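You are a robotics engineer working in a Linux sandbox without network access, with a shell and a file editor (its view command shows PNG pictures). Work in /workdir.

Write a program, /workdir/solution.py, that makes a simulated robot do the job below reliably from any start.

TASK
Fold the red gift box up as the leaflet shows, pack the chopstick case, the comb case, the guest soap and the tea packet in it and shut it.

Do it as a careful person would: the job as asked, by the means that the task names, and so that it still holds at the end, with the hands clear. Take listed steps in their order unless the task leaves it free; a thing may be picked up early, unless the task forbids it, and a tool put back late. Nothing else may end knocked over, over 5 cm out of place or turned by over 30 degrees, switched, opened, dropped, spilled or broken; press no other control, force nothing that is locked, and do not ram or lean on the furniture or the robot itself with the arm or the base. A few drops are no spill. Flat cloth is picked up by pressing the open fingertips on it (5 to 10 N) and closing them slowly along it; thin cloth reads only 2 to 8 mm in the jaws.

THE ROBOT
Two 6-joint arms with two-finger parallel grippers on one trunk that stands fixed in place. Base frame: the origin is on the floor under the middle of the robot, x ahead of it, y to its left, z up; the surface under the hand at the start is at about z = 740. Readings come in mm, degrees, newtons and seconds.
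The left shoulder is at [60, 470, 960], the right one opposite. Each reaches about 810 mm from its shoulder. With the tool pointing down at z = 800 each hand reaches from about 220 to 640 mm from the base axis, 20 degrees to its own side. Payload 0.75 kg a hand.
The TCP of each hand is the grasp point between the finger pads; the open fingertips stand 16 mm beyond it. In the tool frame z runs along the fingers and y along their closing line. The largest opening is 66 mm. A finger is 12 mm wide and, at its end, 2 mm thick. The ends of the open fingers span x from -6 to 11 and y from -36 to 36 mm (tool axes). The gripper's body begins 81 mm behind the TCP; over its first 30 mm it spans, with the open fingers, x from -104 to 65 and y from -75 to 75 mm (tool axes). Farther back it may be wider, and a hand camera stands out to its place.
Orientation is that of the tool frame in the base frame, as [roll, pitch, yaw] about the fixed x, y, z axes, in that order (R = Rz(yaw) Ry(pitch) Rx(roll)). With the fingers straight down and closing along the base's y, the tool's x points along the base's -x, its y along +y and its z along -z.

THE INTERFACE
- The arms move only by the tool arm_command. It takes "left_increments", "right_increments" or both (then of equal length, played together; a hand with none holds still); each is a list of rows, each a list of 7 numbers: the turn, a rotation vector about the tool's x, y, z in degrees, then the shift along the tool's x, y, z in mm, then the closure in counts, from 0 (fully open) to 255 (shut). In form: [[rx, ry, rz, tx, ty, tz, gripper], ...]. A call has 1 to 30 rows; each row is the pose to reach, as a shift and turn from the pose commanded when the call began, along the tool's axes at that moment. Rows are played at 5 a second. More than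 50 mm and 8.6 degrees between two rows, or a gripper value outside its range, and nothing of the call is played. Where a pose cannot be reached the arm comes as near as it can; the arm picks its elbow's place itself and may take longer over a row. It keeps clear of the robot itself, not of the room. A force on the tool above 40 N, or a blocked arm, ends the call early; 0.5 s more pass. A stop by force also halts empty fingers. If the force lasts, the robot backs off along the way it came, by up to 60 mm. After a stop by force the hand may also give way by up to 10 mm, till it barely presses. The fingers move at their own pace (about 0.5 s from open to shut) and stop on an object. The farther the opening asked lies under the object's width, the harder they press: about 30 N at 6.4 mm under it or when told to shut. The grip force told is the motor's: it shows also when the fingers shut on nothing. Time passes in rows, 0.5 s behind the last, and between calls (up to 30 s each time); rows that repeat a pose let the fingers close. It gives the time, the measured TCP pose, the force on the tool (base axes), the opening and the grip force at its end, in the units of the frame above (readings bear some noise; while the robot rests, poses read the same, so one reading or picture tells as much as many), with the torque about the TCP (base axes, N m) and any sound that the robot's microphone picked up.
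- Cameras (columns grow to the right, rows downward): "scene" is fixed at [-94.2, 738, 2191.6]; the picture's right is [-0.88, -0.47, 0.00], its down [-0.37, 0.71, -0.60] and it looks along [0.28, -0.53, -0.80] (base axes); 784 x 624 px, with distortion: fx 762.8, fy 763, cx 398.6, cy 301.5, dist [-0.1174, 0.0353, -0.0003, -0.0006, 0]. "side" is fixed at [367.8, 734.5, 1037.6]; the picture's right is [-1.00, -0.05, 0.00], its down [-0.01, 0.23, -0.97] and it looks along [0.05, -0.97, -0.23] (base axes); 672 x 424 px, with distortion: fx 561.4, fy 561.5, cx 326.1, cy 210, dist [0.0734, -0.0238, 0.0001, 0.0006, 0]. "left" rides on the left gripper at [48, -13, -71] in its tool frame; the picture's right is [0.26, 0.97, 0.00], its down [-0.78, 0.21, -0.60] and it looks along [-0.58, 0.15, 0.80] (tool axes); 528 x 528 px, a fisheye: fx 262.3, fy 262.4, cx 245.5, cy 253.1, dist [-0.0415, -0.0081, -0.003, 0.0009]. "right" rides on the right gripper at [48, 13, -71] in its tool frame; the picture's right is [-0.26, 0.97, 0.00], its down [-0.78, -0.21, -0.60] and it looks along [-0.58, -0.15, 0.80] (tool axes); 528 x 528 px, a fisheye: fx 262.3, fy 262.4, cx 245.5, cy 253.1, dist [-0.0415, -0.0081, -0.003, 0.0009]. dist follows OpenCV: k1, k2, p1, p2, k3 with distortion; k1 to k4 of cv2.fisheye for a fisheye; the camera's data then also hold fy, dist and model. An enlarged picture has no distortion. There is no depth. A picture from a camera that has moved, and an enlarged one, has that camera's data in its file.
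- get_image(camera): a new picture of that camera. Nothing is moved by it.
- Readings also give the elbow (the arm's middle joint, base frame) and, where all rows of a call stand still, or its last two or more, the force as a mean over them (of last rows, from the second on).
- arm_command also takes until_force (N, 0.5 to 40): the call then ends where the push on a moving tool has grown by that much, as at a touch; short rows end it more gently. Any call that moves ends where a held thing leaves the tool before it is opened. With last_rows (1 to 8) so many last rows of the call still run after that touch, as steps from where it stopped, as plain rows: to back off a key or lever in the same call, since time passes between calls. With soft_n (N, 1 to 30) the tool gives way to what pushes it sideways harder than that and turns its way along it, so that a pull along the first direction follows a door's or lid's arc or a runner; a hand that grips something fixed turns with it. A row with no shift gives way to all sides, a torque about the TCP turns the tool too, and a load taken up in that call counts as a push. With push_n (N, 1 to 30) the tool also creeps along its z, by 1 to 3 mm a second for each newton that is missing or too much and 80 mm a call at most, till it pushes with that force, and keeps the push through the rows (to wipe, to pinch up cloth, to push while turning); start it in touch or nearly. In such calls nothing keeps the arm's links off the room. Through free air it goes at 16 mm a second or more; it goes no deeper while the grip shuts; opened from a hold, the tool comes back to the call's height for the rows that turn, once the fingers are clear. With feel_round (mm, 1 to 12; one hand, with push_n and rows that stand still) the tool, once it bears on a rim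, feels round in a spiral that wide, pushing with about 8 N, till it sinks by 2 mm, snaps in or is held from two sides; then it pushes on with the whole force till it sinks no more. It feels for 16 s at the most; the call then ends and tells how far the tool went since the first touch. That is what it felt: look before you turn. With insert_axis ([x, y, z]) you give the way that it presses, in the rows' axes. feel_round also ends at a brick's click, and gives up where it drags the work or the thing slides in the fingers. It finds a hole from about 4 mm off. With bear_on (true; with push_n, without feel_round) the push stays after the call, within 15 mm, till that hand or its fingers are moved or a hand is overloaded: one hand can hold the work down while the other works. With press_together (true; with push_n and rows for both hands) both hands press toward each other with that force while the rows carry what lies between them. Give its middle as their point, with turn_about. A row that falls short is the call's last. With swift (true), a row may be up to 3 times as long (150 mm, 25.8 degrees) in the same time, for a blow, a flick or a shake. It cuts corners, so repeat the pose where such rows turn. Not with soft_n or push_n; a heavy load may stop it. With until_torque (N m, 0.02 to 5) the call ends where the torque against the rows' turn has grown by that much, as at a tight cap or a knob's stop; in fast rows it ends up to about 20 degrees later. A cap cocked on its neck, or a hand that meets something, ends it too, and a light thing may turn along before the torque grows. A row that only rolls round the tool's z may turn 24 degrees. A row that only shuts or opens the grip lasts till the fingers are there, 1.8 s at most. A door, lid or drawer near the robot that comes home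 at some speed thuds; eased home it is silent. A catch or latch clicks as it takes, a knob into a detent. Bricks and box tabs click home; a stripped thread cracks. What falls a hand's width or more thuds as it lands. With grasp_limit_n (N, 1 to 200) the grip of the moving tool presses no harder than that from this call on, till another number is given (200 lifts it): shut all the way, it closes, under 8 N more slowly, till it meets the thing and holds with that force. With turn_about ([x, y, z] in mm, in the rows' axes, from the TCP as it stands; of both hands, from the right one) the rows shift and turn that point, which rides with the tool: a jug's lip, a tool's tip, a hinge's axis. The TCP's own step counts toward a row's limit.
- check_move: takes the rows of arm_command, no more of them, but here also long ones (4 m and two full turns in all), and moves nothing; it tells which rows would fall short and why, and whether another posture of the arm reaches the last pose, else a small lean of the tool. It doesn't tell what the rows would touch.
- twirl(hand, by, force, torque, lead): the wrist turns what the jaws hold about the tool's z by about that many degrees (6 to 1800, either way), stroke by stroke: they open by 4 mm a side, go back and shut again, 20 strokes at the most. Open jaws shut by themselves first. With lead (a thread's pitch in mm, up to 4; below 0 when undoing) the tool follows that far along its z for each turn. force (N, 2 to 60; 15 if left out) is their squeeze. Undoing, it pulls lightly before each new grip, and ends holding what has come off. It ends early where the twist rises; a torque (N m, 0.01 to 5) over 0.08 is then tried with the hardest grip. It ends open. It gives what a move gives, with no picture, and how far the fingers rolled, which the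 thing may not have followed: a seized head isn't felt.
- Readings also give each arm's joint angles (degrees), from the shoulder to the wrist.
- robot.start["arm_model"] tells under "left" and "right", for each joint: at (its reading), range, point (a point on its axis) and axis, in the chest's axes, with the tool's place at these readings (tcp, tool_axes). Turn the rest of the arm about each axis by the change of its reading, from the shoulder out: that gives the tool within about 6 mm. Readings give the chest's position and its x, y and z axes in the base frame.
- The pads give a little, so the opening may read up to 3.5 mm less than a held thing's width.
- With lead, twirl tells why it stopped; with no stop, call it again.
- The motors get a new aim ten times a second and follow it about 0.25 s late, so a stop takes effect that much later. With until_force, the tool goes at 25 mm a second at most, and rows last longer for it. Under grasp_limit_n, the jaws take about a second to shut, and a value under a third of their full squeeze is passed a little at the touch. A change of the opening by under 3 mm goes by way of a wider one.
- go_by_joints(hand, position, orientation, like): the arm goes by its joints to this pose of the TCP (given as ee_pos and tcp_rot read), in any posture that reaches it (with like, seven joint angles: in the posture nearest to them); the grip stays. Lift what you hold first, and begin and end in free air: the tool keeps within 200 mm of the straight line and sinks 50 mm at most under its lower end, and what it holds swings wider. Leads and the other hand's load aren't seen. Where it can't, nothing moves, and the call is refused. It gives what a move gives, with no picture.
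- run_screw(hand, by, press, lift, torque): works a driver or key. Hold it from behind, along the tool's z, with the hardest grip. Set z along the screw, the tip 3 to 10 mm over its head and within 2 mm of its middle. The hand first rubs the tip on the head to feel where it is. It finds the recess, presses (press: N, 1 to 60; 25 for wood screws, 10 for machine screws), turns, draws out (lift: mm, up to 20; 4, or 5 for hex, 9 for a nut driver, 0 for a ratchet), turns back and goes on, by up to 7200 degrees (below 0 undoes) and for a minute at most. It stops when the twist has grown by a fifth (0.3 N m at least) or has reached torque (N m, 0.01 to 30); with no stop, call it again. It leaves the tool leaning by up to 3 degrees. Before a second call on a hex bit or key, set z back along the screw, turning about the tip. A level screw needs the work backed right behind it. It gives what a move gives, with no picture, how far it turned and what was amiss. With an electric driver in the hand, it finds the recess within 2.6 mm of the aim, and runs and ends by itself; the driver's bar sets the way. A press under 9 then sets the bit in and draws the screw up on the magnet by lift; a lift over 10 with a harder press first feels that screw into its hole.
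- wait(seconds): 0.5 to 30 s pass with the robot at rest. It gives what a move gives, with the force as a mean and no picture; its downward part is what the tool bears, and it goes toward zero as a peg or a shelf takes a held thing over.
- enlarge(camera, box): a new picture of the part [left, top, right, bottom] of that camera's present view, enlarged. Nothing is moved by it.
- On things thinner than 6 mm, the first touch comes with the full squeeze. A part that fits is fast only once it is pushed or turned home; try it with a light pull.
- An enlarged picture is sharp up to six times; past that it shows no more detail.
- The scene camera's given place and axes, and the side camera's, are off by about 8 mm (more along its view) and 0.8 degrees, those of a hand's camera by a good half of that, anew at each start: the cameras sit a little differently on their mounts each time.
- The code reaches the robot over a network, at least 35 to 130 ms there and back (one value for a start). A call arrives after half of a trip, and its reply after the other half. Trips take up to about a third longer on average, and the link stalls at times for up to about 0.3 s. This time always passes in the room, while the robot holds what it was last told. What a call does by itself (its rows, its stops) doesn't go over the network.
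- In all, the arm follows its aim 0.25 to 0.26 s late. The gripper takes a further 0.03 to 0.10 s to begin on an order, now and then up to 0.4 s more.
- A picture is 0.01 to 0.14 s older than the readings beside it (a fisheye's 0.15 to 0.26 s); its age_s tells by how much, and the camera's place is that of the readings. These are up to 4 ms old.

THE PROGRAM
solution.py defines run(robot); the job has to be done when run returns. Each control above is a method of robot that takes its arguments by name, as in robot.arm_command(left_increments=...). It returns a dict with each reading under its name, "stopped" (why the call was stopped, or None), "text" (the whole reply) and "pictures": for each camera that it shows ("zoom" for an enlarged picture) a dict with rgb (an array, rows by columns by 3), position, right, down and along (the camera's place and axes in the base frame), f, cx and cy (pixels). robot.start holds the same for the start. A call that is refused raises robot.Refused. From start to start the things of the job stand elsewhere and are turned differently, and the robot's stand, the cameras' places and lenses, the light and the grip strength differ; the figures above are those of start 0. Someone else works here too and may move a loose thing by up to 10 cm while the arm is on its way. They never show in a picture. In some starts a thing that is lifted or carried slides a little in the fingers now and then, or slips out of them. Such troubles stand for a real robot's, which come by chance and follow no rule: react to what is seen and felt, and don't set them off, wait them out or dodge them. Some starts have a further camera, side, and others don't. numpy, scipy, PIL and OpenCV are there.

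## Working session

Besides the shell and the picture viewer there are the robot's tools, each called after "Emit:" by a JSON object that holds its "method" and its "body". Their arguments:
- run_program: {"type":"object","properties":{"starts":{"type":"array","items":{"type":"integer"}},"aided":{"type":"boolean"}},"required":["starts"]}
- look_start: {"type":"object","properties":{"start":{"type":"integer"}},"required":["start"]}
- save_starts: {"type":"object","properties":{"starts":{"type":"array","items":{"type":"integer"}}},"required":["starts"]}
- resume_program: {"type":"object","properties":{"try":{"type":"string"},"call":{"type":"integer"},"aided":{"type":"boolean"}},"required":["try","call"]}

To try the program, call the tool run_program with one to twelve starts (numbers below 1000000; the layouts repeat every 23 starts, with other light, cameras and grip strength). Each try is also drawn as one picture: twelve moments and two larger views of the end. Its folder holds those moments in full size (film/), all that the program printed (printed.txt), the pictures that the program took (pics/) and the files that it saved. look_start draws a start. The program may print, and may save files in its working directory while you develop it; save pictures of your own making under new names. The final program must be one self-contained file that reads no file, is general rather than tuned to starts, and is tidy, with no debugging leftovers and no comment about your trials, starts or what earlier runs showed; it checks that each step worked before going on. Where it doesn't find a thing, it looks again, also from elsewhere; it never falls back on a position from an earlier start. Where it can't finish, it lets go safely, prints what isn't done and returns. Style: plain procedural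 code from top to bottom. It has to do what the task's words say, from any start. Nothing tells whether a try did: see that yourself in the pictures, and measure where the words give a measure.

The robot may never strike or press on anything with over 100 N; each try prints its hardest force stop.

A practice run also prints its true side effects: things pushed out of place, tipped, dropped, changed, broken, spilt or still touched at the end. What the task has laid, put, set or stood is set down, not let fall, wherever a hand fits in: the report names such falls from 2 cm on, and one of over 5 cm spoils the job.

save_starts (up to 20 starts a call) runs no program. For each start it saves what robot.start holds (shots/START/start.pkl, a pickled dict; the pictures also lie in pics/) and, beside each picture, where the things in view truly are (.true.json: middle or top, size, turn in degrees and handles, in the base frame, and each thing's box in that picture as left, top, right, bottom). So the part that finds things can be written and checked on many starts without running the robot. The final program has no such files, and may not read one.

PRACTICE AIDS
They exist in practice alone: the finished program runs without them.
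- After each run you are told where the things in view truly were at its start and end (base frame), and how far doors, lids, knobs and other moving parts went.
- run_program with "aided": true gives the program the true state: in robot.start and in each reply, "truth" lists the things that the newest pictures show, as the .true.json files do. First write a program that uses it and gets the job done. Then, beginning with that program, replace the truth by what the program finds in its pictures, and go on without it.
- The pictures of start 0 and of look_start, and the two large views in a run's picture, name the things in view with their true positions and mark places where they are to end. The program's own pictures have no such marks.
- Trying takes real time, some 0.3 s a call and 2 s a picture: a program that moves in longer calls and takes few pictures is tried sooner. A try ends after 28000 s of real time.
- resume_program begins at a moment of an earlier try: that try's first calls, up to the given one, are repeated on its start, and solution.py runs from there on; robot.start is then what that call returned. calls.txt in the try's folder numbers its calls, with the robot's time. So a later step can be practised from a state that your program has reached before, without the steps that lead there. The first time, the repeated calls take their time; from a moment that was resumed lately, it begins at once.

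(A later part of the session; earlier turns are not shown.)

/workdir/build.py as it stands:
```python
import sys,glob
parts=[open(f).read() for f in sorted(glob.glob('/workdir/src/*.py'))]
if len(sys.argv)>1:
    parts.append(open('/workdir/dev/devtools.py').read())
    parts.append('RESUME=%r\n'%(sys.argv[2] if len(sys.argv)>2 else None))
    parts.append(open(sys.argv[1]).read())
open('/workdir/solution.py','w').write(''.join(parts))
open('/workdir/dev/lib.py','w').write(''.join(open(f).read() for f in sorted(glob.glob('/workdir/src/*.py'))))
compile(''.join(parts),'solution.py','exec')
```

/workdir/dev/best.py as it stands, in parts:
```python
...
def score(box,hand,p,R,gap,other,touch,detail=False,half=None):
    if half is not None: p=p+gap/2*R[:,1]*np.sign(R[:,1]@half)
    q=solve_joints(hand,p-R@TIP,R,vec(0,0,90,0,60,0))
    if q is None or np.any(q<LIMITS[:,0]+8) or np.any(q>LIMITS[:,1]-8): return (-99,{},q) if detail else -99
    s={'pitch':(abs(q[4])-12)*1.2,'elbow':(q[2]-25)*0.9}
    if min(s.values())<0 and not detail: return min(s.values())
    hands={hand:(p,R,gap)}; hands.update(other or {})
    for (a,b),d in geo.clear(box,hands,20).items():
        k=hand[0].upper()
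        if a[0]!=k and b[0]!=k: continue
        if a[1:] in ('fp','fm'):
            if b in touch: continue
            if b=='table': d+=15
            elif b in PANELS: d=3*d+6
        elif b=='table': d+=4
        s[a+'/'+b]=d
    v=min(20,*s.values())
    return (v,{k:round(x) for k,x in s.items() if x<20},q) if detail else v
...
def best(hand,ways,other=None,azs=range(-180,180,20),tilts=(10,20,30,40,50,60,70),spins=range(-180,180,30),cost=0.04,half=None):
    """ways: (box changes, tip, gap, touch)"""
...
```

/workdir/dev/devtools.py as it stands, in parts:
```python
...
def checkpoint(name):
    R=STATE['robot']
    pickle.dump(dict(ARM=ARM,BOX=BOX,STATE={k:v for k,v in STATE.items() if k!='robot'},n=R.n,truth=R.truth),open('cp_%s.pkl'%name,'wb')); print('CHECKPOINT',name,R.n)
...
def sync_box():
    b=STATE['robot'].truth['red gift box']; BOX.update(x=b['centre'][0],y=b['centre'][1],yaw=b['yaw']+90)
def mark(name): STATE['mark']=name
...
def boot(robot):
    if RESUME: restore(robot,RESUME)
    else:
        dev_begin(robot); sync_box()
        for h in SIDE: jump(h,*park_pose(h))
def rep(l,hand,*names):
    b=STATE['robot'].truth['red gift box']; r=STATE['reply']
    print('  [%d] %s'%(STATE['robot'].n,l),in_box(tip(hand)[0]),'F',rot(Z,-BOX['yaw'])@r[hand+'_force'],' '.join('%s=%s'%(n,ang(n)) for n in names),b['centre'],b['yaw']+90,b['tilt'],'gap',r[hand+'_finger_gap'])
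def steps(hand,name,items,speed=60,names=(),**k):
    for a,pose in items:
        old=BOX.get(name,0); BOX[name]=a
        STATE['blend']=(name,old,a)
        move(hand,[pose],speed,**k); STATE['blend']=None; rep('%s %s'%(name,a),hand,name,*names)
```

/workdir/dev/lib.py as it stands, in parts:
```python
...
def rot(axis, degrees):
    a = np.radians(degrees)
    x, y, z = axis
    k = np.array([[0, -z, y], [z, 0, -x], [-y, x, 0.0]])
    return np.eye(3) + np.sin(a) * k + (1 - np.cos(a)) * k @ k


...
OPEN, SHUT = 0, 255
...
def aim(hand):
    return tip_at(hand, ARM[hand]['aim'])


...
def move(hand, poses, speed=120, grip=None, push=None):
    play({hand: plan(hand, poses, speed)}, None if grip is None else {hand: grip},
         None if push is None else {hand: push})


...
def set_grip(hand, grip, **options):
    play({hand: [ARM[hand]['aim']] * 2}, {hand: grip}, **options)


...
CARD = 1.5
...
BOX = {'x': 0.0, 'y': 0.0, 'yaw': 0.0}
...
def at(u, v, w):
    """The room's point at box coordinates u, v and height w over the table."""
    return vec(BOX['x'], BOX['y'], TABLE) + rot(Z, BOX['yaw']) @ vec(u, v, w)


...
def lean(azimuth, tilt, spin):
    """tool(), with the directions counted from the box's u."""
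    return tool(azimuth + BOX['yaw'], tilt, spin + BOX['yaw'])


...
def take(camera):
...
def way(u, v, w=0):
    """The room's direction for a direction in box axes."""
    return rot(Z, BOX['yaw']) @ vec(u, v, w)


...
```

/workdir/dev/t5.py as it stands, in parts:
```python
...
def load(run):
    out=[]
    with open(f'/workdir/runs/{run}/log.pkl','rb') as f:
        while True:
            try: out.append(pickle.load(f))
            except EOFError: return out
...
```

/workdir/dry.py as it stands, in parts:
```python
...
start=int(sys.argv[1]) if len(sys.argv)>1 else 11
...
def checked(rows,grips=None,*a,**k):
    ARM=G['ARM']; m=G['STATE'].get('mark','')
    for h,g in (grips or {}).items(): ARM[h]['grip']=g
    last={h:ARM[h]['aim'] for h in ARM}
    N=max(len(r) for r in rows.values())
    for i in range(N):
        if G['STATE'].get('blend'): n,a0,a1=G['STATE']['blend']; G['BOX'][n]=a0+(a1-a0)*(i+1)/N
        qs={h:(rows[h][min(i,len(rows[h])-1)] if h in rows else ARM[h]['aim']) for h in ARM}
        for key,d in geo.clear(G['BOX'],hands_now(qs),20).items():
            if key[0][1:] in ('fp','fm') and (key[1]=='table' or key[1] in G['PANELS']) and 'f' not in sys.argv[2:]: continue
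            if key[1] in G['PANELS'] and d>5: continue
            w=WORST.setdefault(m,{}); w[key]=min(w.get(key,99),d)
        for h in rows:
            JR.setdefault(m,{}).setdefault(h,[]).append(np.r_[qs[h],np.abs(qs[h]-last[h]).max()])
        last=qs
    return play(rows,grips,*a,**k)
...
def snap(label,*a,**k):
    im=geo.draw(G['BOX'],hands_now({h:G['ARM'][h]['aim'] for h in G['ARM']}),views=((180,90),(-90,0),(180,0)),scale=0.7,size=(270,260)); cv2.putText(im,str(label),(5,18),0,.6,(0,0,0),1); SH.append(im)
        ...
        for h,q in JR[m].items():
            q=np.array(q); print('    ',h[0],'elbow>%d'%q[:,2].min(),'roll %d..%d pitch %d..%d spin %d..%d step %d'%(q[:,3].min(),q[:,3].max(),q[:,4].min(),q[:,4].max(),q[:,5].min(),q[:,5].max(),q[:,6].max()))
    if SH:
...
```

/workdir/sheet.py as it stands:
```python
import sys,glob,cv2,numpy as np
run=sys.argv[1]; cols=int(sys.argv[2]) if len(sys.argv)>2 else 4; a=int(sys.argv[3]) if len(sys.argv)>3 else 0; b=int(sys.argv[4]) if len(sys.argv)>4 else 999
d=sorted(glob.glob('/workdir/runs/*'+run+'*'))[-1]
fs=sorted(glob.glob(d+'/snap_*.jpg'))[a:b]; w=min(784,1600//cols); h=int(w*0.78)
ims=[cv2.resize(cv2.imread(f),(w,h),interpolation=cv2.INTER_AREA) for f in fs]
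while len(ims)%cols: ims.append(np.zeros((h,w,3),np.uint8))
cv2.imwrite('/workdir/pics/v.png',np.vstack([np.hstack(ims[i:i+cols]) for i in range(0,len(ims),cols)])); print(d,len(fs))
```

View /workdir/pics/v.png

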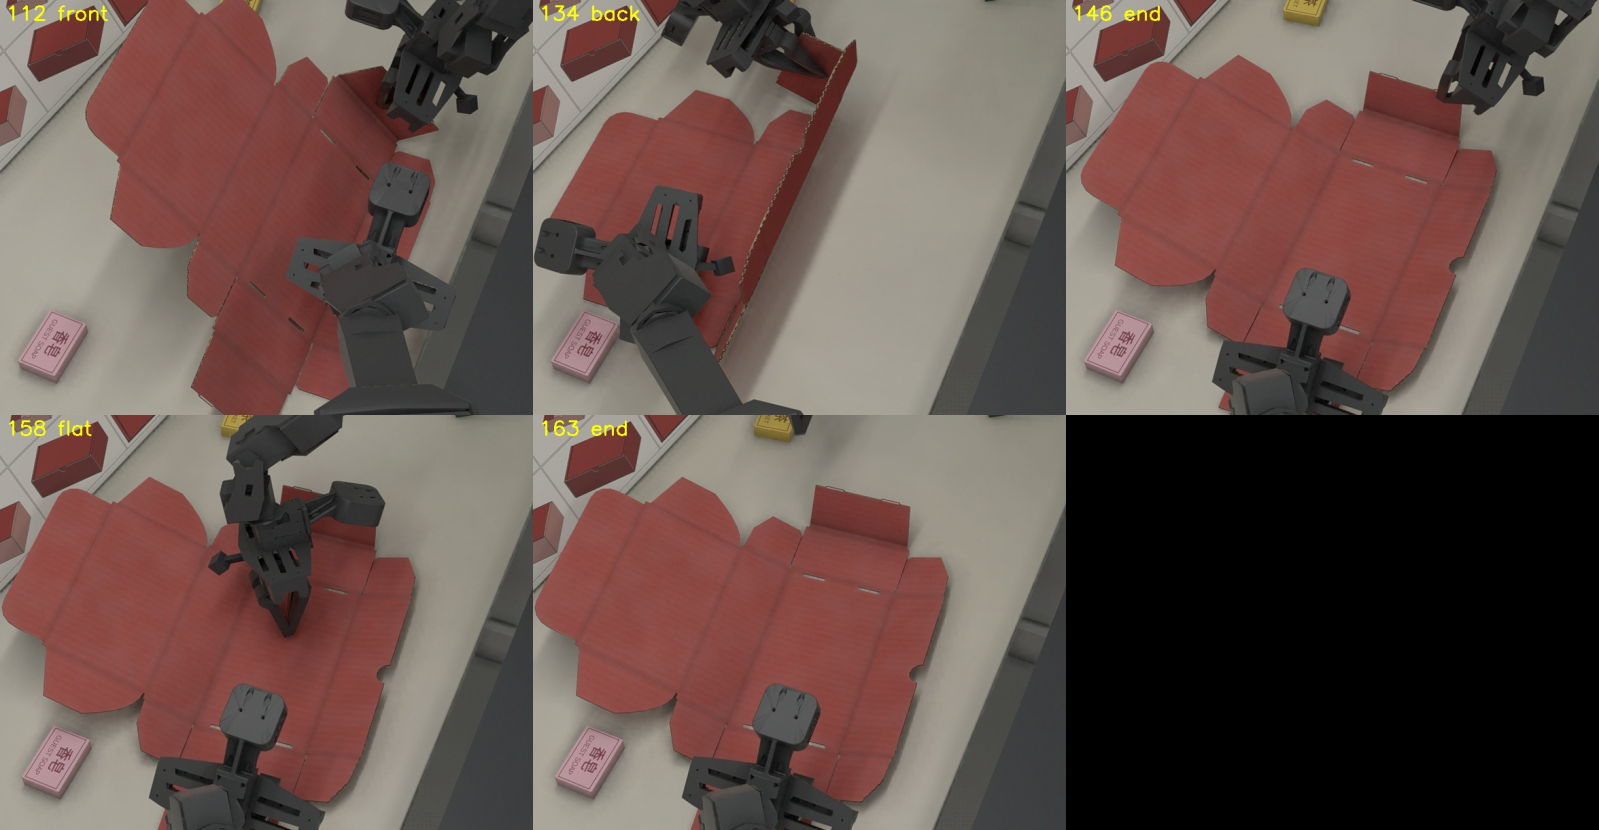

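```bash
cd /workdir
cat > dev/x4.py <<'EOF'
def on_wall(e,a,r,v,off):
    c,s=np.cos(np.radians(a)),np.sin(np.radians(a))
    return at(e*(56+r*c+off*s),v,CARD/2+r*s-off*c)
def run(robot):
    boot(robot); hand='right'; H=lean(88,40,-90)
    if 'DRY' in globals():
        BOX.update({'x':379,'y':-93,'yaw':1,'right top':38,'right inner':39,'back':31,'front':22}); move('left',[(at(-30,148,2),H)],grip=SHUT); move('right',[(at(-32,-160,83),lean(180,29,0))],grip=SHUT)
    sync_box(); mark('under'); N=('lid','right wing'); BOX['back']=31
    def fork(a,v,off,g=25,b=6,r=95): return on_wall(1,a,r,v,off),rot(way(0,-1),a)@lean(g-90,90-b,g)
    p,R=fork(31,-84,-15)
    move(hand,[(at(-10,-200,120),lean(-90,10,0)),(at(110,-200,100),lean(-80,50,10)),(p-75*R[:,2],R)],grip=OPEN); take('right')
    move(hand,[(p,R)],60); rep('in',hand,'back',*N); snap('in')
    set_grip(hand,160); mark('lift')
    steps(hand,'back',[(a,fork(a,-84,-12,g)) for a,g in ((45,25),(60,25),(80,25),(100,25),(115,25),(132,25))],names=N)
    snap('up'); mark('release')
    steps(hand,'back',[(a,fork(a,-84,off)) for a,off in ((100,-12),(66,0))],names=N)
    p,R=aim(hand); move(hand,[(p-85*R[:,2],R)],grip=80); rep('out',hand,'back',*N); checkpoint('E')
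    mark('second')
    move(hand,[(on_wall(1,66,90,-185,40),lean(-65,55,-60)),(on_wall(1,66,75,-150,35),lean(-55,60,-145))],grip=SHUT)
    steps(hand,'back',[(a,(on_wall(1,a,r,v,off),lean(az,T,-145))) for a,r,v,off,az,T in ((66,75,-80,18,-52,62),(82,70,-70,6,-48,62),(100,48,-40,5,-45,58),(125,45,-20,5,-45,48),(150,45,-20,4,-45,35),(170,45,-20,2,-45,25))],names=N)
    snap('flat'); mark('release2')
    steps(hand,'back',[(a,(on_wall(1,a,45,v,off),lean(az,T,-145))) for a,v,off,az,T in ((140,-20,5,-45,38),(115,-50,5,-45,52),(87,-90,14,-50,58))],names=N)
    move(hand,[(at(100,-190,110),lean(-60,35,-145))]); snap('end'); checkpoint('F')
EOF
python3 build.py dev/x4.py && python3 dry.py 9
```

```text
 
     l elbow>105 roll -78..-1 pitch 22..71 spin -18..117 step 13
     r elbow>132 roll -51..-1 pitch 27..70 spin 24..92 step 12
under Rrail/table:18
     r elbow>60 roll -32..70 pitch 26..93 spin -66..69 step 22
lift 
     r elbow>70 roll 70..104 pitch 57..83 spin -166..-72 step 9Traceback (most recent call last):
  File "/workdir/dry.py", line 61, in <module>
    try: G['run'](f); print('dry ok, time',round(f.t))
         ~~~~~~~~^^^
  File "/workdir/solution.py", line 655, in run
    steps(hand,'back',[(a,fork(a,-84,-12,g)) for a,g in ((45,25),(60,25),(80,25),(100,25),(115,25),(132,25))],names=N)
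    ~~~~~^^^^^^^^^^^^^^^^^^^^^^^^^^^^^^^^^^^^^^^^^^^^^^^^^^^^^^^^^^^^^^^^^^^^^^^^^^^^^^^^^^^^^^^^^^^^^^^^^^^^^^^^^^^^^
  File "/workdir/solution.py", line 640, in steps
    move(hand,[pose],speed,**k); STATE['blend']=None; rep('%s %s'%(name,a),hand,name,*names)
    ~~~~^^^^^^^^^^^^^^^^^^^^^^^
  File "/workdir/solution.py", line 225, in move
    play({hand: plan(hand, poses, speed)}, None if grip is None else {hand: grip},
                ~~~~^^^^^^^^^^^^^^^^^^^^
  File "/workdir/solution.py", line 176, in plan
    raise Failed('the %s hand cannot reach %s' % (hand, np.round(p1)))
<run_path>.Failed: the right hand cannot reach [ 385. -177.  822.]
```

```bash
cd /workdir; sed -i 's/lean(g-90,90-b,g)/lean(g-90,90-b,g+180)/; s/(at(-10,-200,120),lean(-90,10,0)),(at(110,-200,100),lean(-80,50,10))/(at(-10,-200,120),lean(-90,15,-70)),(at(110,-200,120),lean(-80,50,-150))/; s/lean(-65,55,-60)/lean(-65,55,-145)/' dev/x4.py; python3 build.py dev/x4.py && python3 dry.py 9
```

```text
dry ok, time 52
 
     l elbow>105 roll -78..-1 pitch 22..71 spin -18..117 step 13
     r elbow>132 roll -51..-1 pitch 27..70 spin 24..92 step 12
under Rrail/table:0
     r elbow>62 roll -43..70 pitch 28..93 spin 74..124 step 8
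lift Rdummy/table:-1 Rrail/rightinner:-2 Rrail/table:16 Rfish/rightwing:0
     r elbow>71 roll 70..132 pitch 57..83 spin -44..106 step 10
release Rrail/rightinner:-0 Rdummy/table:3 Rfish/rightwing:0 Rrail/rightwing:0
     r elbow>96 roll 69..129 pitch 57..74 spin -35..71 step 10
second 
     r elbow>54 roll 28..67 pitch 59..96 spin 78..164 step 6
release2 
     r elbow>67 roll 32..50 pitch 63..89 spin 142..161 step 4
```

```bash
cd /workdir/dev; cat > b2.py <<'EOF'
from best import *
BOX.update({'x':378,'y':-90,'yaw':0,'right top':38,'right inner':39,'front':22})
other={'left':(at(-30,148,2),lean(88,40,-90),0)}
for flip in (0,180):
  for a in (31,60,90,115,130):
    out=[]
    for g,b,roll,r in itertools.product((10,25,40,55),(-10,0,8,16),(-30,-15,0,15,30),(95,115)):
        R=rot(way(0,-1),a)@lean(g-90,90-b,g+flip)@rot(Z,roll); box=dict(BOX,back=a)
        v,d,q=score(box,'right',on_wall(1,a,r,-84,18 if a==31 else 0),R,66 if a==31 else 30,other,('lid','back','right wing'),True,on_wall(1,a,0,0,1)-on_wall(1,a,0,0,0))
        out.append((min(v,16)-0.1*abs(b-4)-0.05*abs(roll)-0.03*abs(g-25)-0.02*(r-95),(g,b,roll,r),d,q))
    out.sort(key=lambda x:-x[0])
    for o in out[:2]: print(flip,a,round(o[0]),*o[1:])
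EOF
python3 b2.py
```

```text
0 31 -40 (10, 16, 30, 95) {'Rfm/table': -20, 'Rrail/table': -37, 'Rwrist/table': 10} [ 10.  62.  80.  86.  69. -52.]
0 31 -99 (25, 0, 0, 95) {} [ 10.  84.  33.  74.  94. -58.]
0 60 16 (25, 8, 0, 95) {'Rrail/right wing': 16} [  13.   46.   90.   76.   67. -102.]
0 60 15 (25, 0, 0, 115) {} [ 12.  51.  79.  72.  78. -95.]
0 90 16 (25, 8, 0, 95) {'Rrail/right wing': 16} [  16.   32.  115.   96.   56. -147.]
0 90 15 (25, 0, 0, 115) {} [  15.   32.  108.   84.   62. -136.]
0 115 14 (25, 0, -15, 115) {} [ 19.  25. 129. 107.  57. 165.]
0 115 14 (25, 0, 15, 115) {} [  18.   26.  128.  107.   57. -165.]
0 130 15 (40, 0, 0, 115) {} [ 31.  18. 141. -40. -43. -32.]
0 130 15 (40, 8, 0, 115) {} [ 34.  21. 144. -25. -53. -44.]
180 31 -31 (10, 16, 30, 115) {'Rfp/table': -10, 'Rrail/table': -27} [ 10.  62.  78.  84.  70. 131.]
180 31 -41 (10, 16, 30, 95) {'Rfp/table': -20, 'Rrail/table': -37, 'Rwrist/table': 10, 'Rfish/table': 10, 'Rdummy/table': 18} [ 10.  61.  82.  86.  69. 127.]
180 60 15 (25, 0, 0, 95) {'Rrail/right wing': 16, 'Rfish/right wing': 19} [12. 52. 82. 73. 76. 80.]
180 60 15 (25, 0, 0, 115) {} [11. 51. 80. 72. 77. 84.]
180 90 15 (25, 0, 0, 95) {'Rrail/right wing': 16, 'Rfish/right wing': 19} [ 14.  36. 108.  86.  62.  40.]
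180 90 15 (25, 0, 0, 115) {} [ 14.  33. 108.  84.  62.  43.]
180 115 15 (25, 0, 0, 95) {'Rrail/right wing': 16, 'Rrail/right inner': 18, 'Rfish/right wing': 19} [ 18.  31. 125. 107.  58.  -3.]
180 115 15 (25, 0, 0, 115) {} [ 18.  27. 128. 107.  57.  -1.]
180 130 15 (25, 0, 0, 115) {'Rrail/right inner': 19} [ 21.  28. 136. 123.  62. -29.]
180 130 15 (25, 8, 0, 115) {'Rrail/right inner': 17} [ 23.  32. 140. 134.  71. -38.]
```

```bash
cd /workdir; sed -i 's/p=p+gap\/2/p=p-gap\/2/' dev/best.py; sed -i 's/g=25,b=6,r=95/g=25,b=2,r=112/; s/(132,25)/(126,30)/; s/(115,25)/(115,28)/; s/(p-75\*R\[:,2\],R)/(p-75*R[:,2]+40*Z,R),(p-75*R[:,2],R)/' dev/x4.py; python3 build.py dev/x4.py && python3 dry.py 9 f
```

```text
dry ok, time 52
 Lfp/table:-1 Lfm/table:-1 Lfp/leftouter:-3 Lfp/lefttop:1 Lfp/leftinner:3 Lfm/leftouter:-3 Lfm/lefttop:0 Lfm/leftinner:3
     l elbow>105 roll -78..-1 pitch 22..71 spin -18..117 step 13
     r elbow>132 roll -51..-1 pitch 27..70 spin 24..92 step 12
under Lfp/table:-1 Lfp/leftouter:-3 Lfp/lefttop:1 Lfp/leftinner:3 Lfm/table:-1 Lfm/leftouter:-3 Lfm/lefttop:0 Lfm/leftinner:3 Rrail/table:18 Rfp/lid:-4 Rfp/rightwing:-6
     r elbow>49 roll -43..71 pitch 28..99 spin 74..125 step 10
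lift Lfp/table:-1 Lfp/leftouter:-3 Lfp/lefttop:1 Lfp/leftinner:3 Lfm/table:-1 Lfm/leftouter:-3 Lfm/lefttop:0 Lfm/leftinner:3 Rfp/lid:-3 Rfp/rightwing:-5
     r elbow>62 roll 71..128 pitch 55..88 spin -29..110 step 11
release Lfp/table:-1 Lfp/leftouter:-3 Lfp/lefttop:1 Lfp/leftinner:3 Lfm/table:-1 Lfm/leftouter:-3 Lfm/lefttop:0 Lfm/leftinner:3 Rfp/lid:-1 Rfp/rightwing:-3
     r elbow>90 roll 67..121 pitch 56..80 spin -19..76 step 10
second Lfp/table:-1 Lfp/leftouter:-3 Lfp/lefttop:1 Lfp/leftinner:3 Lfm/table:-1 Lfm/leftouter:-3 Lfm/lefttop:0 Lfm/leftinner:3 Rfm/rightwing:0 Rfp/lid:0 Rfm/lid:0 Rfp/back:0 Rfm/back:0 Rfp/table:0 Rfm/table:10
     r elbow>54 roll 28..65 pitch 59..96 spin 82..164 step 6
release2 Lfp/table:-1 Lfp/leftouter:-3 Lfp/lefttop:1 Lfp/leftinner:3 Lfm/table:-1 Lfm/leftouter:-3 Lfm/lefttop:0 Lfm/leftinner:3 Rfp/table:17 Rfp/back:1 Rfm/table:18 Rfm/back:0 Rfp/lid:0 Rfm/lid:0 Rfp/rightbackear:0 Rfm/rightwing:0
     r elbow>67 roll 32..50 pitch 63..89 spin 142..161 step 4
```

```bash
cd /workdir; python3 build.py dev/x4.py /workdir/runs/037_start9/cp_D.pkl
```

```text
(no output)
```

Emit:
{"method": "resume_program", "body": {"try": "037_start9", "call": 146, "aided": true}}

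```text
start 9: the program crashed; ended at 212 s after 0 calls; force stops 0; side effects: gift box left side is still touched; picture: runs/038_start9/film.png
truly, at the start (base frame, mm): red gift box middle [362.0, -110.0, 741.0], turned -92.0 degrees; chopstick case middle [322.0, 215.0, 748.0], turned -45.0 degrees; red gift box inside top [366.0, -110.0, 742.0], turned -92.0 degrees; comb case middle [309.0, -510.0, 748.0], turned -144.0 degrees; guest soap middle [538.0, 106.0, 749.0], turned 88.0 degrees; tea packet middle [552.0, -375.0, 749.0], turned 98.0 degrees; red gift box right inner wall middle [357.0, -300.0, 741.0], turned to 0.0 degrees (shut 90.0, open 0.0); red gift box right wall top middle [358.0, -270.0, 741.0], turned to 0.0 degrees (shut 90.0, open 0.0); red gift box left front ear middle [283.0, 15.0, 741.0], turned to -0.0 degrees (shut 90.0, open 0.0); red gift box right outer wall middle [359.0, -239.0, 741.0], turned to 0.0 degrees (shut 90.0, open 0.0); red gift box left outer wall middle [366.0, 20.0, 741.0], turned to 0.0 degrees (shut 90.0, open 0.0); red gift box left wall top middle [367.0, 51.0, 741.0], turned to 0.0 degrees (shut 90.0, open 0.0); red gift box right back ear middle [442.0, -235.0, 741.0], turned to 0.0 degrees (shut 90.0, open 0.0); red gift box left inner wall middle [367.0, 81.0, 741.0], turned to 0.0 degrees (shut 90.0, open 0.0); red gift box right front ear middle [276.0, -230.0, 741.0], turned to -0.0 degrees (shut 90.0, open 0.0); red gift box front wall middle [278.0, -107.0, 741.0], turned to 0.0 degrees (shut 90.0, open 0.0)
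truly, at the end (base frame, mm): red gift box middle [379.0, -93.0, 741.0], turned -89.0 degrees; chopstick case middle [322.0, 215.0, 748.0], turned -45.0 degrees; red gift box inside top [383.0, -93.0, 742.0], turned -89.0 degrees; comb case middle [309.0, -510.0, 748.0], turned -144.0 degrees; guest soap middle [538.0, 106.0, 749.0], turned 88.0 degrees; tea packet middle [552.0, -375.0, 749.0], turned 98.0 degrees; red gift box left wall top middle [376.0, 67.0, 741.0], turned to 1.5 degrees (shut 90.0, open 0.0); red gift box left outer wall middle [376.0, 36.0, 741.0], turned to -0.1 degrees (shut 90.0, open 0.0); red gift box left inner wall middle [375.0, 97.0, 742.0], turned to 0.0 degrees (shut 90.0, open 0.0); red gift box left front ear middle [296.0, 28.0, 751.0], turned to 0.2 degrees (shut 90.0, open 0.0); red gift box right inner wall middle [381.0, -259.0, 776.0], turned to 39.0 degrees (shut 90.0, open 0.0); red gift box right wall top middle [381.0, -253.0, 747.0], turned to 37.8 degrees (shut 90.0, open 0.0); red gift box right front ear middle [299.0, -218.0, 751.0], turned to 0.2 degrees (shut 90.0, open 0.0); red gift box right outer wall middle [381.0, -223.0, 743.0], turned to 4.0 degrees (shut 90.0, open 0.0); red gift box left back ear middle [457.0, 31.0, 753.0], turned to 0.5 degrees (shut 90.0, open 0.0); red gift box right back ear middle [461.0, -215.0, 753.0], turned to 0.0 degrees (shut 90.0, open 0.0)
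truly, parts that move: red gift box right inner wall turns from 90 (shut) to 0 (open) degrees: 0 at the start, 0 to 52.6 on the way, 39 at the end; red gift box right wall top turns from 90 (shut) to 0 (open) degrees: 0 at the start, 0 to 43.1 on the way, 37.8 at the end; red gift box left front ear turns from 90 (shut) to 0 (open) degrees: -0 at the start, -0 to 0.2 on the way, 0.2 at the end; red gift box right outer wall turns from 90 (shut) to 0 (open) degrees: 0 at the start, 0 to 5.2 on the way, 4 at the end; red gift box left outer wall turns from 90 (shut) to 0 (open) degrees: 0 at the start, -0.1 to 0.6 on the way, -0.1 at the end; red gift box left wall top turns from 90 (shut) to 0 (open) degrees: 0 at the start, 0 to 1.5 on the way, 1.5 at the end; red gift box right back ear turns from 90 (shut) to 0 (open) degrees: 0 at the start, -0.9 to 0 on the way, 0 at the end; red gift box left inner wall turns from 90 (shut) to 0 (open) degrees: 0 at the start, 0 to 0 on the way, 0 at the end
Traceback (most recent call last):
  File "solution.py", line 652, in run
    move(hand,[(at(-10,-200,120),lean(-90,15,-70)),(at(110,-200,120),lean(-80,50,-150)),(p-75*R[:,2]+40*Z,R),(p-75*R[:,2],R)],grip=OPEN); take('right')
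    ~~~~^^^^^^^^^^^^^^^^^^^^^^^^^^^^^^^^^^^^^^^^^^^^^^^^^^^^^^^^^^^^^^^^^^^^^^^^^^^^^^^^^^^^^^^^^^^^^^^^^^^^^^^^^^^^^^^^^^^^^^^^^^^^^^^^
  File "solution.py", line 225, in move
    play({hand: plan(hand, poses, speed)}, None if grip is None else {hand: grip},
                ~~~~^^^^^^^^^^^^^^^^^^^^
  File "solution.py", line 176, in plan
    raise Failed('the %s hand cannot reach %s' % (hand, np.round(p1)))
<run_path>.Failed: the right hand cannot reach [ 552. -242.  830.]
```

```bash
cd /workdir; head -12 runs/038_start9/printed.txt; python3 sheet.py 038 2
```

```text
Traceback (most recent call last):
  File "solution.py", line 652, in run
    move(hand,[(at(-10,-200,120),lean(-90,15,-70)),(at(110,-200,120),lean(-80,50,-150)),(p-75*R[:,2]+40*Z,R),(p-75*R[:,2],R)],grip=OPEN); take('right')
    ~~~~^^^^^^^^^^^^^^^^^^^^^^^^^^^^^^^^^^^^^^^^^^^^^^^^^^^^^^^^^^^^^^^^^^^^^^^^^^^^^^^^^^^^^^^^^^^^^^^^^^^^^^^^^^^^^^^^^^^^^^^^^^^^^^^^
  File "solution.py", line 225, in move
    play({hand: plan(hand, poses, speed)}, None if grip is None else {hand: grip},
                ~~~~^^^^^^^^^^^^^^^^^^^^
  File "solution.py", line 176, in planTraceback (most recent call last):
  File "/workdir/sheet.py", line 7, in <module>
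    cv2.imwrite('/workdir/pics/v.png',np.vstack([np.hstack(ims[i:i+cols]) for i in range(0,len(ims),cols)])); print(d,len(fs))
                                      ~~~~~~~~~^^^^^^^^^^^^^^^^^^^^^^^^^^^^^^^^^^^^^^^^^^^^^^^^^^^^^^^^^^^^
ValueError: need at least one array to concatenate
```

View /workdir/pics/v.png

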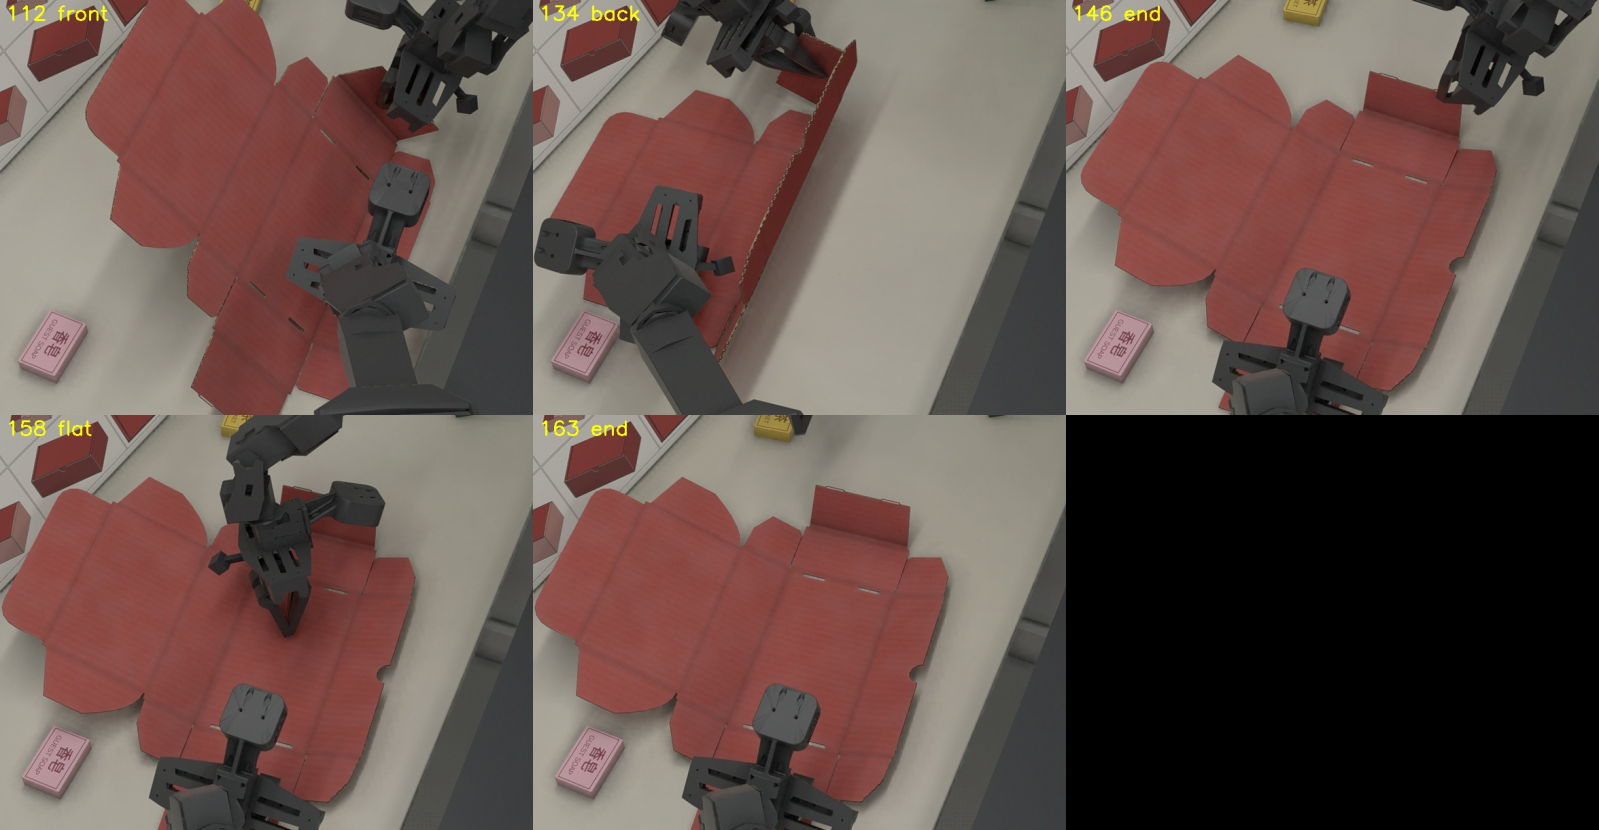

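```bash
cd /workdir; sed -i "s/print('    ',h\[0\],'elbow>%d'%q\[:,2\].min(),/print('    ',h[0],'sh<%d elbow %d..%d'%(q[:,1].max(),q[:,2].min(),q[:,2].max()),/" dry.py; sed -i "s/if key\[0\]\[1:\] in ('fp','fm') and (key\[1\]=='table' or key\[1\] in G\['PANELS'\]) and 'f' not in sys.argv\[2:\]: continue/if key[0][1:] in ('fp','fm') and (key[1]=='table' or key[1] in G['PANELS']) and ('f' not in sys.argv[2:] or {'L':'left','R':'right'}[key[0][0]] not in rows): continue/" dry.py; python3 build.py dev/x4.py; python3 dry.py 9 | sed -n 4,7p; python3 -c "
import pickle;d=pickle.load(open('/workdir/shots/9/start.pkl','rb'));print([j['range'] for j in d['arm_model']['right']['joints']] if 'joints' in d['arm_model']['right'] else d['arm_model']['right'])"; sed -i "s/s={'pitch':(abs(q\[4\])-12)\*1.2,'elbow':(q\[2\]-25)\*0.9}/s={'pitch':(abs(q[4])-12)*1.2,'elbow':(q[2]-25)*0.9,'shoulder':(68-q[1])*2}/" dev/best.py; cd dev; sed -i 's/for flip in (0,180)/for flip in (180,)/; s/(31,60,90,115,130)/(31,45,60,126)/; s/(10,25,40,55),(-10,0,8,16)/(-10,0,10,25,40),(0,8,16)/' b2.py; python3 b2.py
```

```text
     r sh<7 elbow 132..137 roll -51..-1 pitch 27..70 spin 24..92 step 12
under Rrail/table:18
     r sh<67 elbow 49..132 roll -43..71 pitch 28..99 spin 74..125 step 10
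lift 
{'at': [19.73, -2.53, 0.0, 99.9, -0.02, 83.33, 19.57], 'range': [[-175.0, 175.0], [-104.0, 70.0], [0.0, 0.0], [2.0, 178.0], [-175.0, 175.0], [-105.0, 126.0], [-175.0, 175.0]], 'point': [[60.0, -470.0, -48.0], [60.0, -470.0, 0.0], [60.0, -470.0, 0.0], [103.6, -454.4, 302.3], [290.3, -387.4, 276.7], [383.6, -353.9, 263.8], [382.4, -354.4, 159.1]], 'axis': [[0.0, 0.0, 1.0], [-0.3376, 0.9413, 0.0], [0.0, 0.0, 0.0], [-0.3376, 0.9413, 0.0], [0.9335, 0.3348, -0.1284], [-0.3377, 0.9413, -0.0004], [-0.0115, -0.0045, -0.9999]], 'slides': [False, False, False, False, False, False, False], 'tcp': [381.4, -354.8, 64.1], 'tool_axes': [[-0.9999, -0.0021, 0.0107], [-0.0022, 1.0, -0.0045], [-0.0107, -0.0045, -0.9999]]}
180 31 15 (25, 8, 0, 115) {'shoulder': 16} [ 11.  60.  66.  70.  84. 115.]
180 31 15 (10, 8, 0, 115) {'Rrail/table': 19} [ 11.  56.  81.  86.  77. 103.]
180 45 15 (25, 0, 0, 115) {} [11. 56. 73. 72. 85. 99.]
180 45 15 (25, 8, 0, 115) {} [12. 50. 81. 72. 76. 98.]
180 60 15 (25, 0, 0, 115) {} [12. 45. 88. 73. 76. 81.]
180 60 15 (25, 8, 0, 115) {} [13. 40. 96. 76. 67. 78.]
180 126 15 (25, 0, 0, 115) {} [ 22.  30. 138. 123.  63. -28.]
180 126 15 (25, 8, 0, 115) {} [ 25.  34. 141. 136.  72. -37.]
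```

```bash
cd /workdir; sed -i 's/p,R=fork(31,-84,-15)/p,R=fork(31,-84,-13,15,7)/; s/(p-75\*R\[:,2\]+40\*Z,R),(p-75\*R\[:,2\],R)/(p+way(0,-70,40),R),(p+way(0,-70,0),R)/; s/((45,25),(60,25)/((45,20),(60,25)/' dev/x4.py; python3 build.py dev/x4.py; python3 dry.py 9 | sed -n 5,14p; python3 build.py dev/x4.py /workdir/runs/037_start9/cp_D.pkl
```

```text
under Rrail/table:16
     r sh<59 elbow 73..132 roll -43..79 pitch 28..86 spin 74..124 step 8
lift 
     r sh<57 elbow 74..139 roll 73..128 pitch 55..82 spin -29..103 step 11
release 
     r sh<43 elbow 90..136 roll 67..121 pitch 56..80 spin -19..76 step 10
second 
     r sh<63 elbow 54..88 roll 28..65 pitch 59..96 spin 82..164 step 6
release2 
     r sh<57 elbow 67..81 roll 32..50 pitch 63..89 spin 142..161 step 4
```

Emit:
{"method": "resume_program", "body": {"try": "037_start9", "call": 146, "aided": true}}

```text
start 9: the program ran to its end; ended at 254 s after 29 calls; force stops 0; side effects: gift box left side is still touched; picture: runs/039_start9/film.png
truly, at the start (base frame, mm): red gift box middle [362.0, -110.0, 741.0], turned -92.0 degrees; chopstick case middle [322.0, 215.0, 748.0], turned -45.0 degrees; red gift box inside top [366.0, -110.0, 742.0], turned -92.0 degrees; comb case middle [309.0, -510.0, 748.0], turned -144.0 degrees; guest soap middle [538.0, 106.0, 749.0], turned 88.0 degrees; tea packet middle [552.0, -375.0, 749.0], turned 98.0 degrees; red gift box right inner wall middle [357.0, -300.0, 741.0], turned to 0.0 degrees (shut 90.0, open 0.0); red gift box right wall top middle [358.0, -270.0, 741.0], turned to 0.0 degrees (shut 90.0, open 0.0); red gift box left front ear middle [283.0, 15.0, 741.0], turned to -0.0 degrees (shut 90.0, open 0.0); red gift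 box right outer wall middle [359.0, -239.0, 741.0], turned to 0.0 degrees (shut 90.0, open 0.0); red gift box left outer wall middle [366.0, 20.0, 741.0], turned to 0.0 degrees (shut 90.0, open 0.0); red gift box left wall top middle [367.0, 51.0, 741.0], turned to 0.0 degrees (shut 90.0, open 0.0); red gift box right back ear middle [442.0, -235.0, 741.0], turned to 0.0 degrees (shut 90.0, open 0.0); red gift box left inner wall middle [367.0, 81.0, 741.0], turned to 0.0 degrees (shut 90.0, open 0.0); red gift box right front ear middle [276.0, -230.0, 741.0], turned to -0.0 degrees (shut 90.0, open 0.0); red gift box front wall middle [278.0, -107.0, 741.0], turned to 0.0 degrees (shut 90.0, open 0.0)
truly, at the end (base frame, mm): red gift box middle [372.0, -96.0, 741.0], turned -91.0 degrees; chopstick case middle [322.0, 215.0, 748.0], turned -45.0 degrees; red gift box inside top [376.0, -96.0, 742.0], turned -91.0 degrees; comb case middle [309.0, -510.0, 748.0], turned -144.0 degrees; guest soap middle [538.0, 106.0, 749.0], turned 88.0 degrees; tea packet middle [552.0, -375.0, 749.0], turned 98.0 degrees; red gift box left wall top middle [377.0, 64.0, 741.0], turned to 1.7 degrees (shut 90.0, open 0.0); red gift box left outer wall middle [376.0, 33.0, 741.0], turned to -0.1 degrees (shut 90.0, open 0.0); red gift box left inner wall middle [377.0, 94.0, 742.0], turned to 0.0 degrees (shut 90.0, open 0.0); red gift box left front ear middle [295.0, 29.0, 751.0], turned to 0.9 degrees (shut 90.0, open 0.0); red gift box right lid wing middle [462.0, -212.0, 849.0], turned to 1.5 degrees (shut 90.0, open 0.0); red gift box left back ear middle [441.0, 25.0, 766.0], turned to -1.0 degrees (shut 90.0, open 0.0); red gift box right back ear middle [434.0, -221.0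, 766.0], turned to -1.4 degrees (shut 90.0, open 0.0); red gift box right inner wall middle [368.0, -264.0, 773.0], turned to 38.7 degrees (shut 90.0, open 0.0); red gift box left lid wing middle [468.0, 15.0, 849.0], turned to 0.4 degrees (shut 90.0, open 0.0); red gift box front wall middle [290.0, -94.0, 751.0], turned to 21.3 degrees (shut 90.0, open 0.0)
truly, parts that move: red gift box right inner wall turns from 90 (shut) to 0 (open) degrees: 0 at the start, 0 to 39 on the way, 38.7 at the end; red gift box right wall top turns from 90 (shut) to 0 (open) degrees: 0 at the start, 0 to 37.8 on the way, 37.7 at the end; red gift box left front ear turns from 90 (shut) to 0 (open) degrees: -0 at the start, -0 to 0.9 on the way, 0.9 at the end; red gift box right outer wall turns from 90 (shut) to 0 (open) degrees: 0 at the start, 0 to 4 on the way, 1.4 at the end; red gift box left outer wall turns from 90 (shut) to 0 (open) degrees: 0 at the start, -0.2 to 1.6 on the way, -0.1 at the end; red gift box left wall top turns from 90 (shut) to 0 (open) degrees: 0 at the start, 0 to 1.7 on the way, 1.7 at the end; red gift box right back ear turns from 90 (shut) to 0 (open) degrees: 0 at the start, -6.8 to 0 on the way, -1.4 at the end; red gift box left inner wall turns from 90 (shut) to 0 (open) degrees: 0 at the start, 0 to 0 on the way, 0 at the end
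back 60 [102.7 -85.6 101.2] F [10.8  2.1 -5.7] back=56.2 lid=3.1 right wing=1.3 [379.0, -94.0, 743.0] 1.0 1 gap 24.8
  [155] back 80 [ 64.5 -85.6 112.1] F [ 9.7  2.4 -6.4] back=75.2 lid=5.4 right wing=1.3 [377.0, -94.0, 744.0] 0.0 2 gap 24.8
  [156] back 100 [ 28.8 -86.9 108. ] F [ 8.   2.1 -5.1] back=75.2 lid=5.4 right wing=1.3 [376.0, -95.0, 743.0] 0.0 1 gap 24.8
  [157] back 115 [  1.1 -84.9  98.5] F [ 6.8  1.4 -7.6] back=75.2 lid=5.4 right wing=1.3 [376.0, -95.0, 741.0] 0.0 0 gap 24.8
  [158] back 126 [-16.6 -84.6  85.9] F [2.  1.5 3.9] back=75.2 lid=5.4 right wing=1.3 [376.0, -95.0, 741.0] 0.0 0 gap 24.8
[159 231s] up | ([376.0, -95.0, 741.0], 0.0, 0) back=75? front=21? Ltop=2 lid=5? Rbackear=-2 Rinner=39 Router=2 Rtop=38?
  [160] back 100 [ 24.8 -84.6 108.6] F [-4.3 -1.2  3.1] back=75.2 lid=3.9 right wing=1.3 [376.0, -95.0, 741.0] 0.0 0 gap 24.7
  [161] back 66 [100.2 -83.4 103.6] F [-8.6 -1.4  2.6] back=58.9 lid=1.3 right wing=1.3 [376.0, -95.0, 741.0] 0.0 0 gap 24.7
  [162] out [ 113.  -159.   133.6] F [ 0.6 -0.4 -5.3] back=58.9 lid=1.3 right wing=1.4 [376.0, -95.0, 741.0] 0.0 0 gap 45.0
CHECKPOINT E 162
  [164] back 66 [103.2 -80.7  64.6] F [-14.7  -4.4   3.2] back=62.4 lid=0.9 right wing=1.9 [376.0, -95.0, 742.0] 0.0 1 gap 0.2
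  [165] back 82 [ 74.5 -72.1  66.7] F [16.5  5.3 -7.5] back=76.2 lid=0.9 right wing=1.4 [376.0, -95.0, 741.0] 0.0 0 gap 0.2
  [166] back 100 [ 54.9 -41.1  48. ] F [5.2 2.8 0.7] back=94.3 lid=-0.2 right wing=1.4 [376.0, -95.0, 741.0] 0.0 0 gap 0.2
  [167] back 125 [ 39.1 -26.2  38. ] F [14.7  5.7 -4.6] back=117.5 lid=1.1 right wing=1.3 [376.0, -95.0, 741.0] 0.0 0 gap 0.2
  [168] back 150 [ 27.  -24.6  28. ] F [12.   5.7 -2.5] back=139.2 lid=1.1 right wing=1.3 [376.0, -95.0, 741.0] 0.0 0 gap 0.2
  [169] back 170 [ 27.1 -22.9  23.3] F [10.   2.1  6.3] back=145.3 lid=1.1 right wing=1.3 [376.0, -95.0, 741.0] 0.0 0 gap 0.2
[170 247s] flat | ([376.0, -95.0, 741.0], 0.0, 0) back=146 front=21? Lbackear=-8 Ltop=2 Rbackear=-7 Rinner=39? Rtop=38?
  [171] back 140 [ 28.2 -21.6  36. ] F [-7.6 -5.6  2.7] back=129.1 lid=1.0 right wing=1.3 [374.0, -96.0, 741.0] -1.0 0 gap 0.2
  [172] back 115 [ 44.6 -50.8  46.5] F [-10.3  -4.5   2.5] back=101.8 lid=-0.4 right wing=1.3 [373.0, -96.0, 741.0] -1.0 0 gap 0.2
  [173] back 87 [ 74.2 -89.5  46.1] F [-12.5  -3.5   3.3] back=72.6 lid=-0.7 right wing=1.3 [372.0, -96.0, 741.0] -1.0 0 gap 0.2
[175 253s] end | ([372.0, -96.0, 741.0], -1.0, 0) back=73? front=21 Ltop=2 Rinner=39 Rtop=38?
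CHECKPOINT F 175
```

```bash
cd /workdir; head -5 runs/039_start9/printed.txt; python3 sheet.py 039 2
```

```text
  [150] in [145.  -84.1  71.8] F [-10.7  -2.2   4.2] back=25.1 lid=-0.1 right wing=0.0 [379.0, -94.0, 741.0] 1.0 0 gap 66.1
[151 222s] in | ([379.0, -94.0, 741.0], 1.0, 0) back=25 front=21? Ltop=2 Rinner=39? Router=4? Rtop=38?
  [153] back 45 [127.1 -85.7  85.7] F [12.1  3.4 -6.9] back=42.2 lid=1.0 right wing=1.3 [379.0, -94.0, 743.0] 1.0 1 gap 25.1
  [154] back 60 [102.7 -85.6 101.2] F [10.8  2.1 -5.7] back=56.2 lid=3.1 right wing=1.3 [379.0, -94.0, 743.0] 1.0 1 gap 24.8
  [155] back 80 [ 64.5 -85.6 112.1] F [ 9.7  2.4 -6.4] back=75.2 lid=5.4 right wing=1.3 [377.0, -94.0, 744.0] 0.0 2 gap 24.8
/workdir/runs/039_start9 4
```

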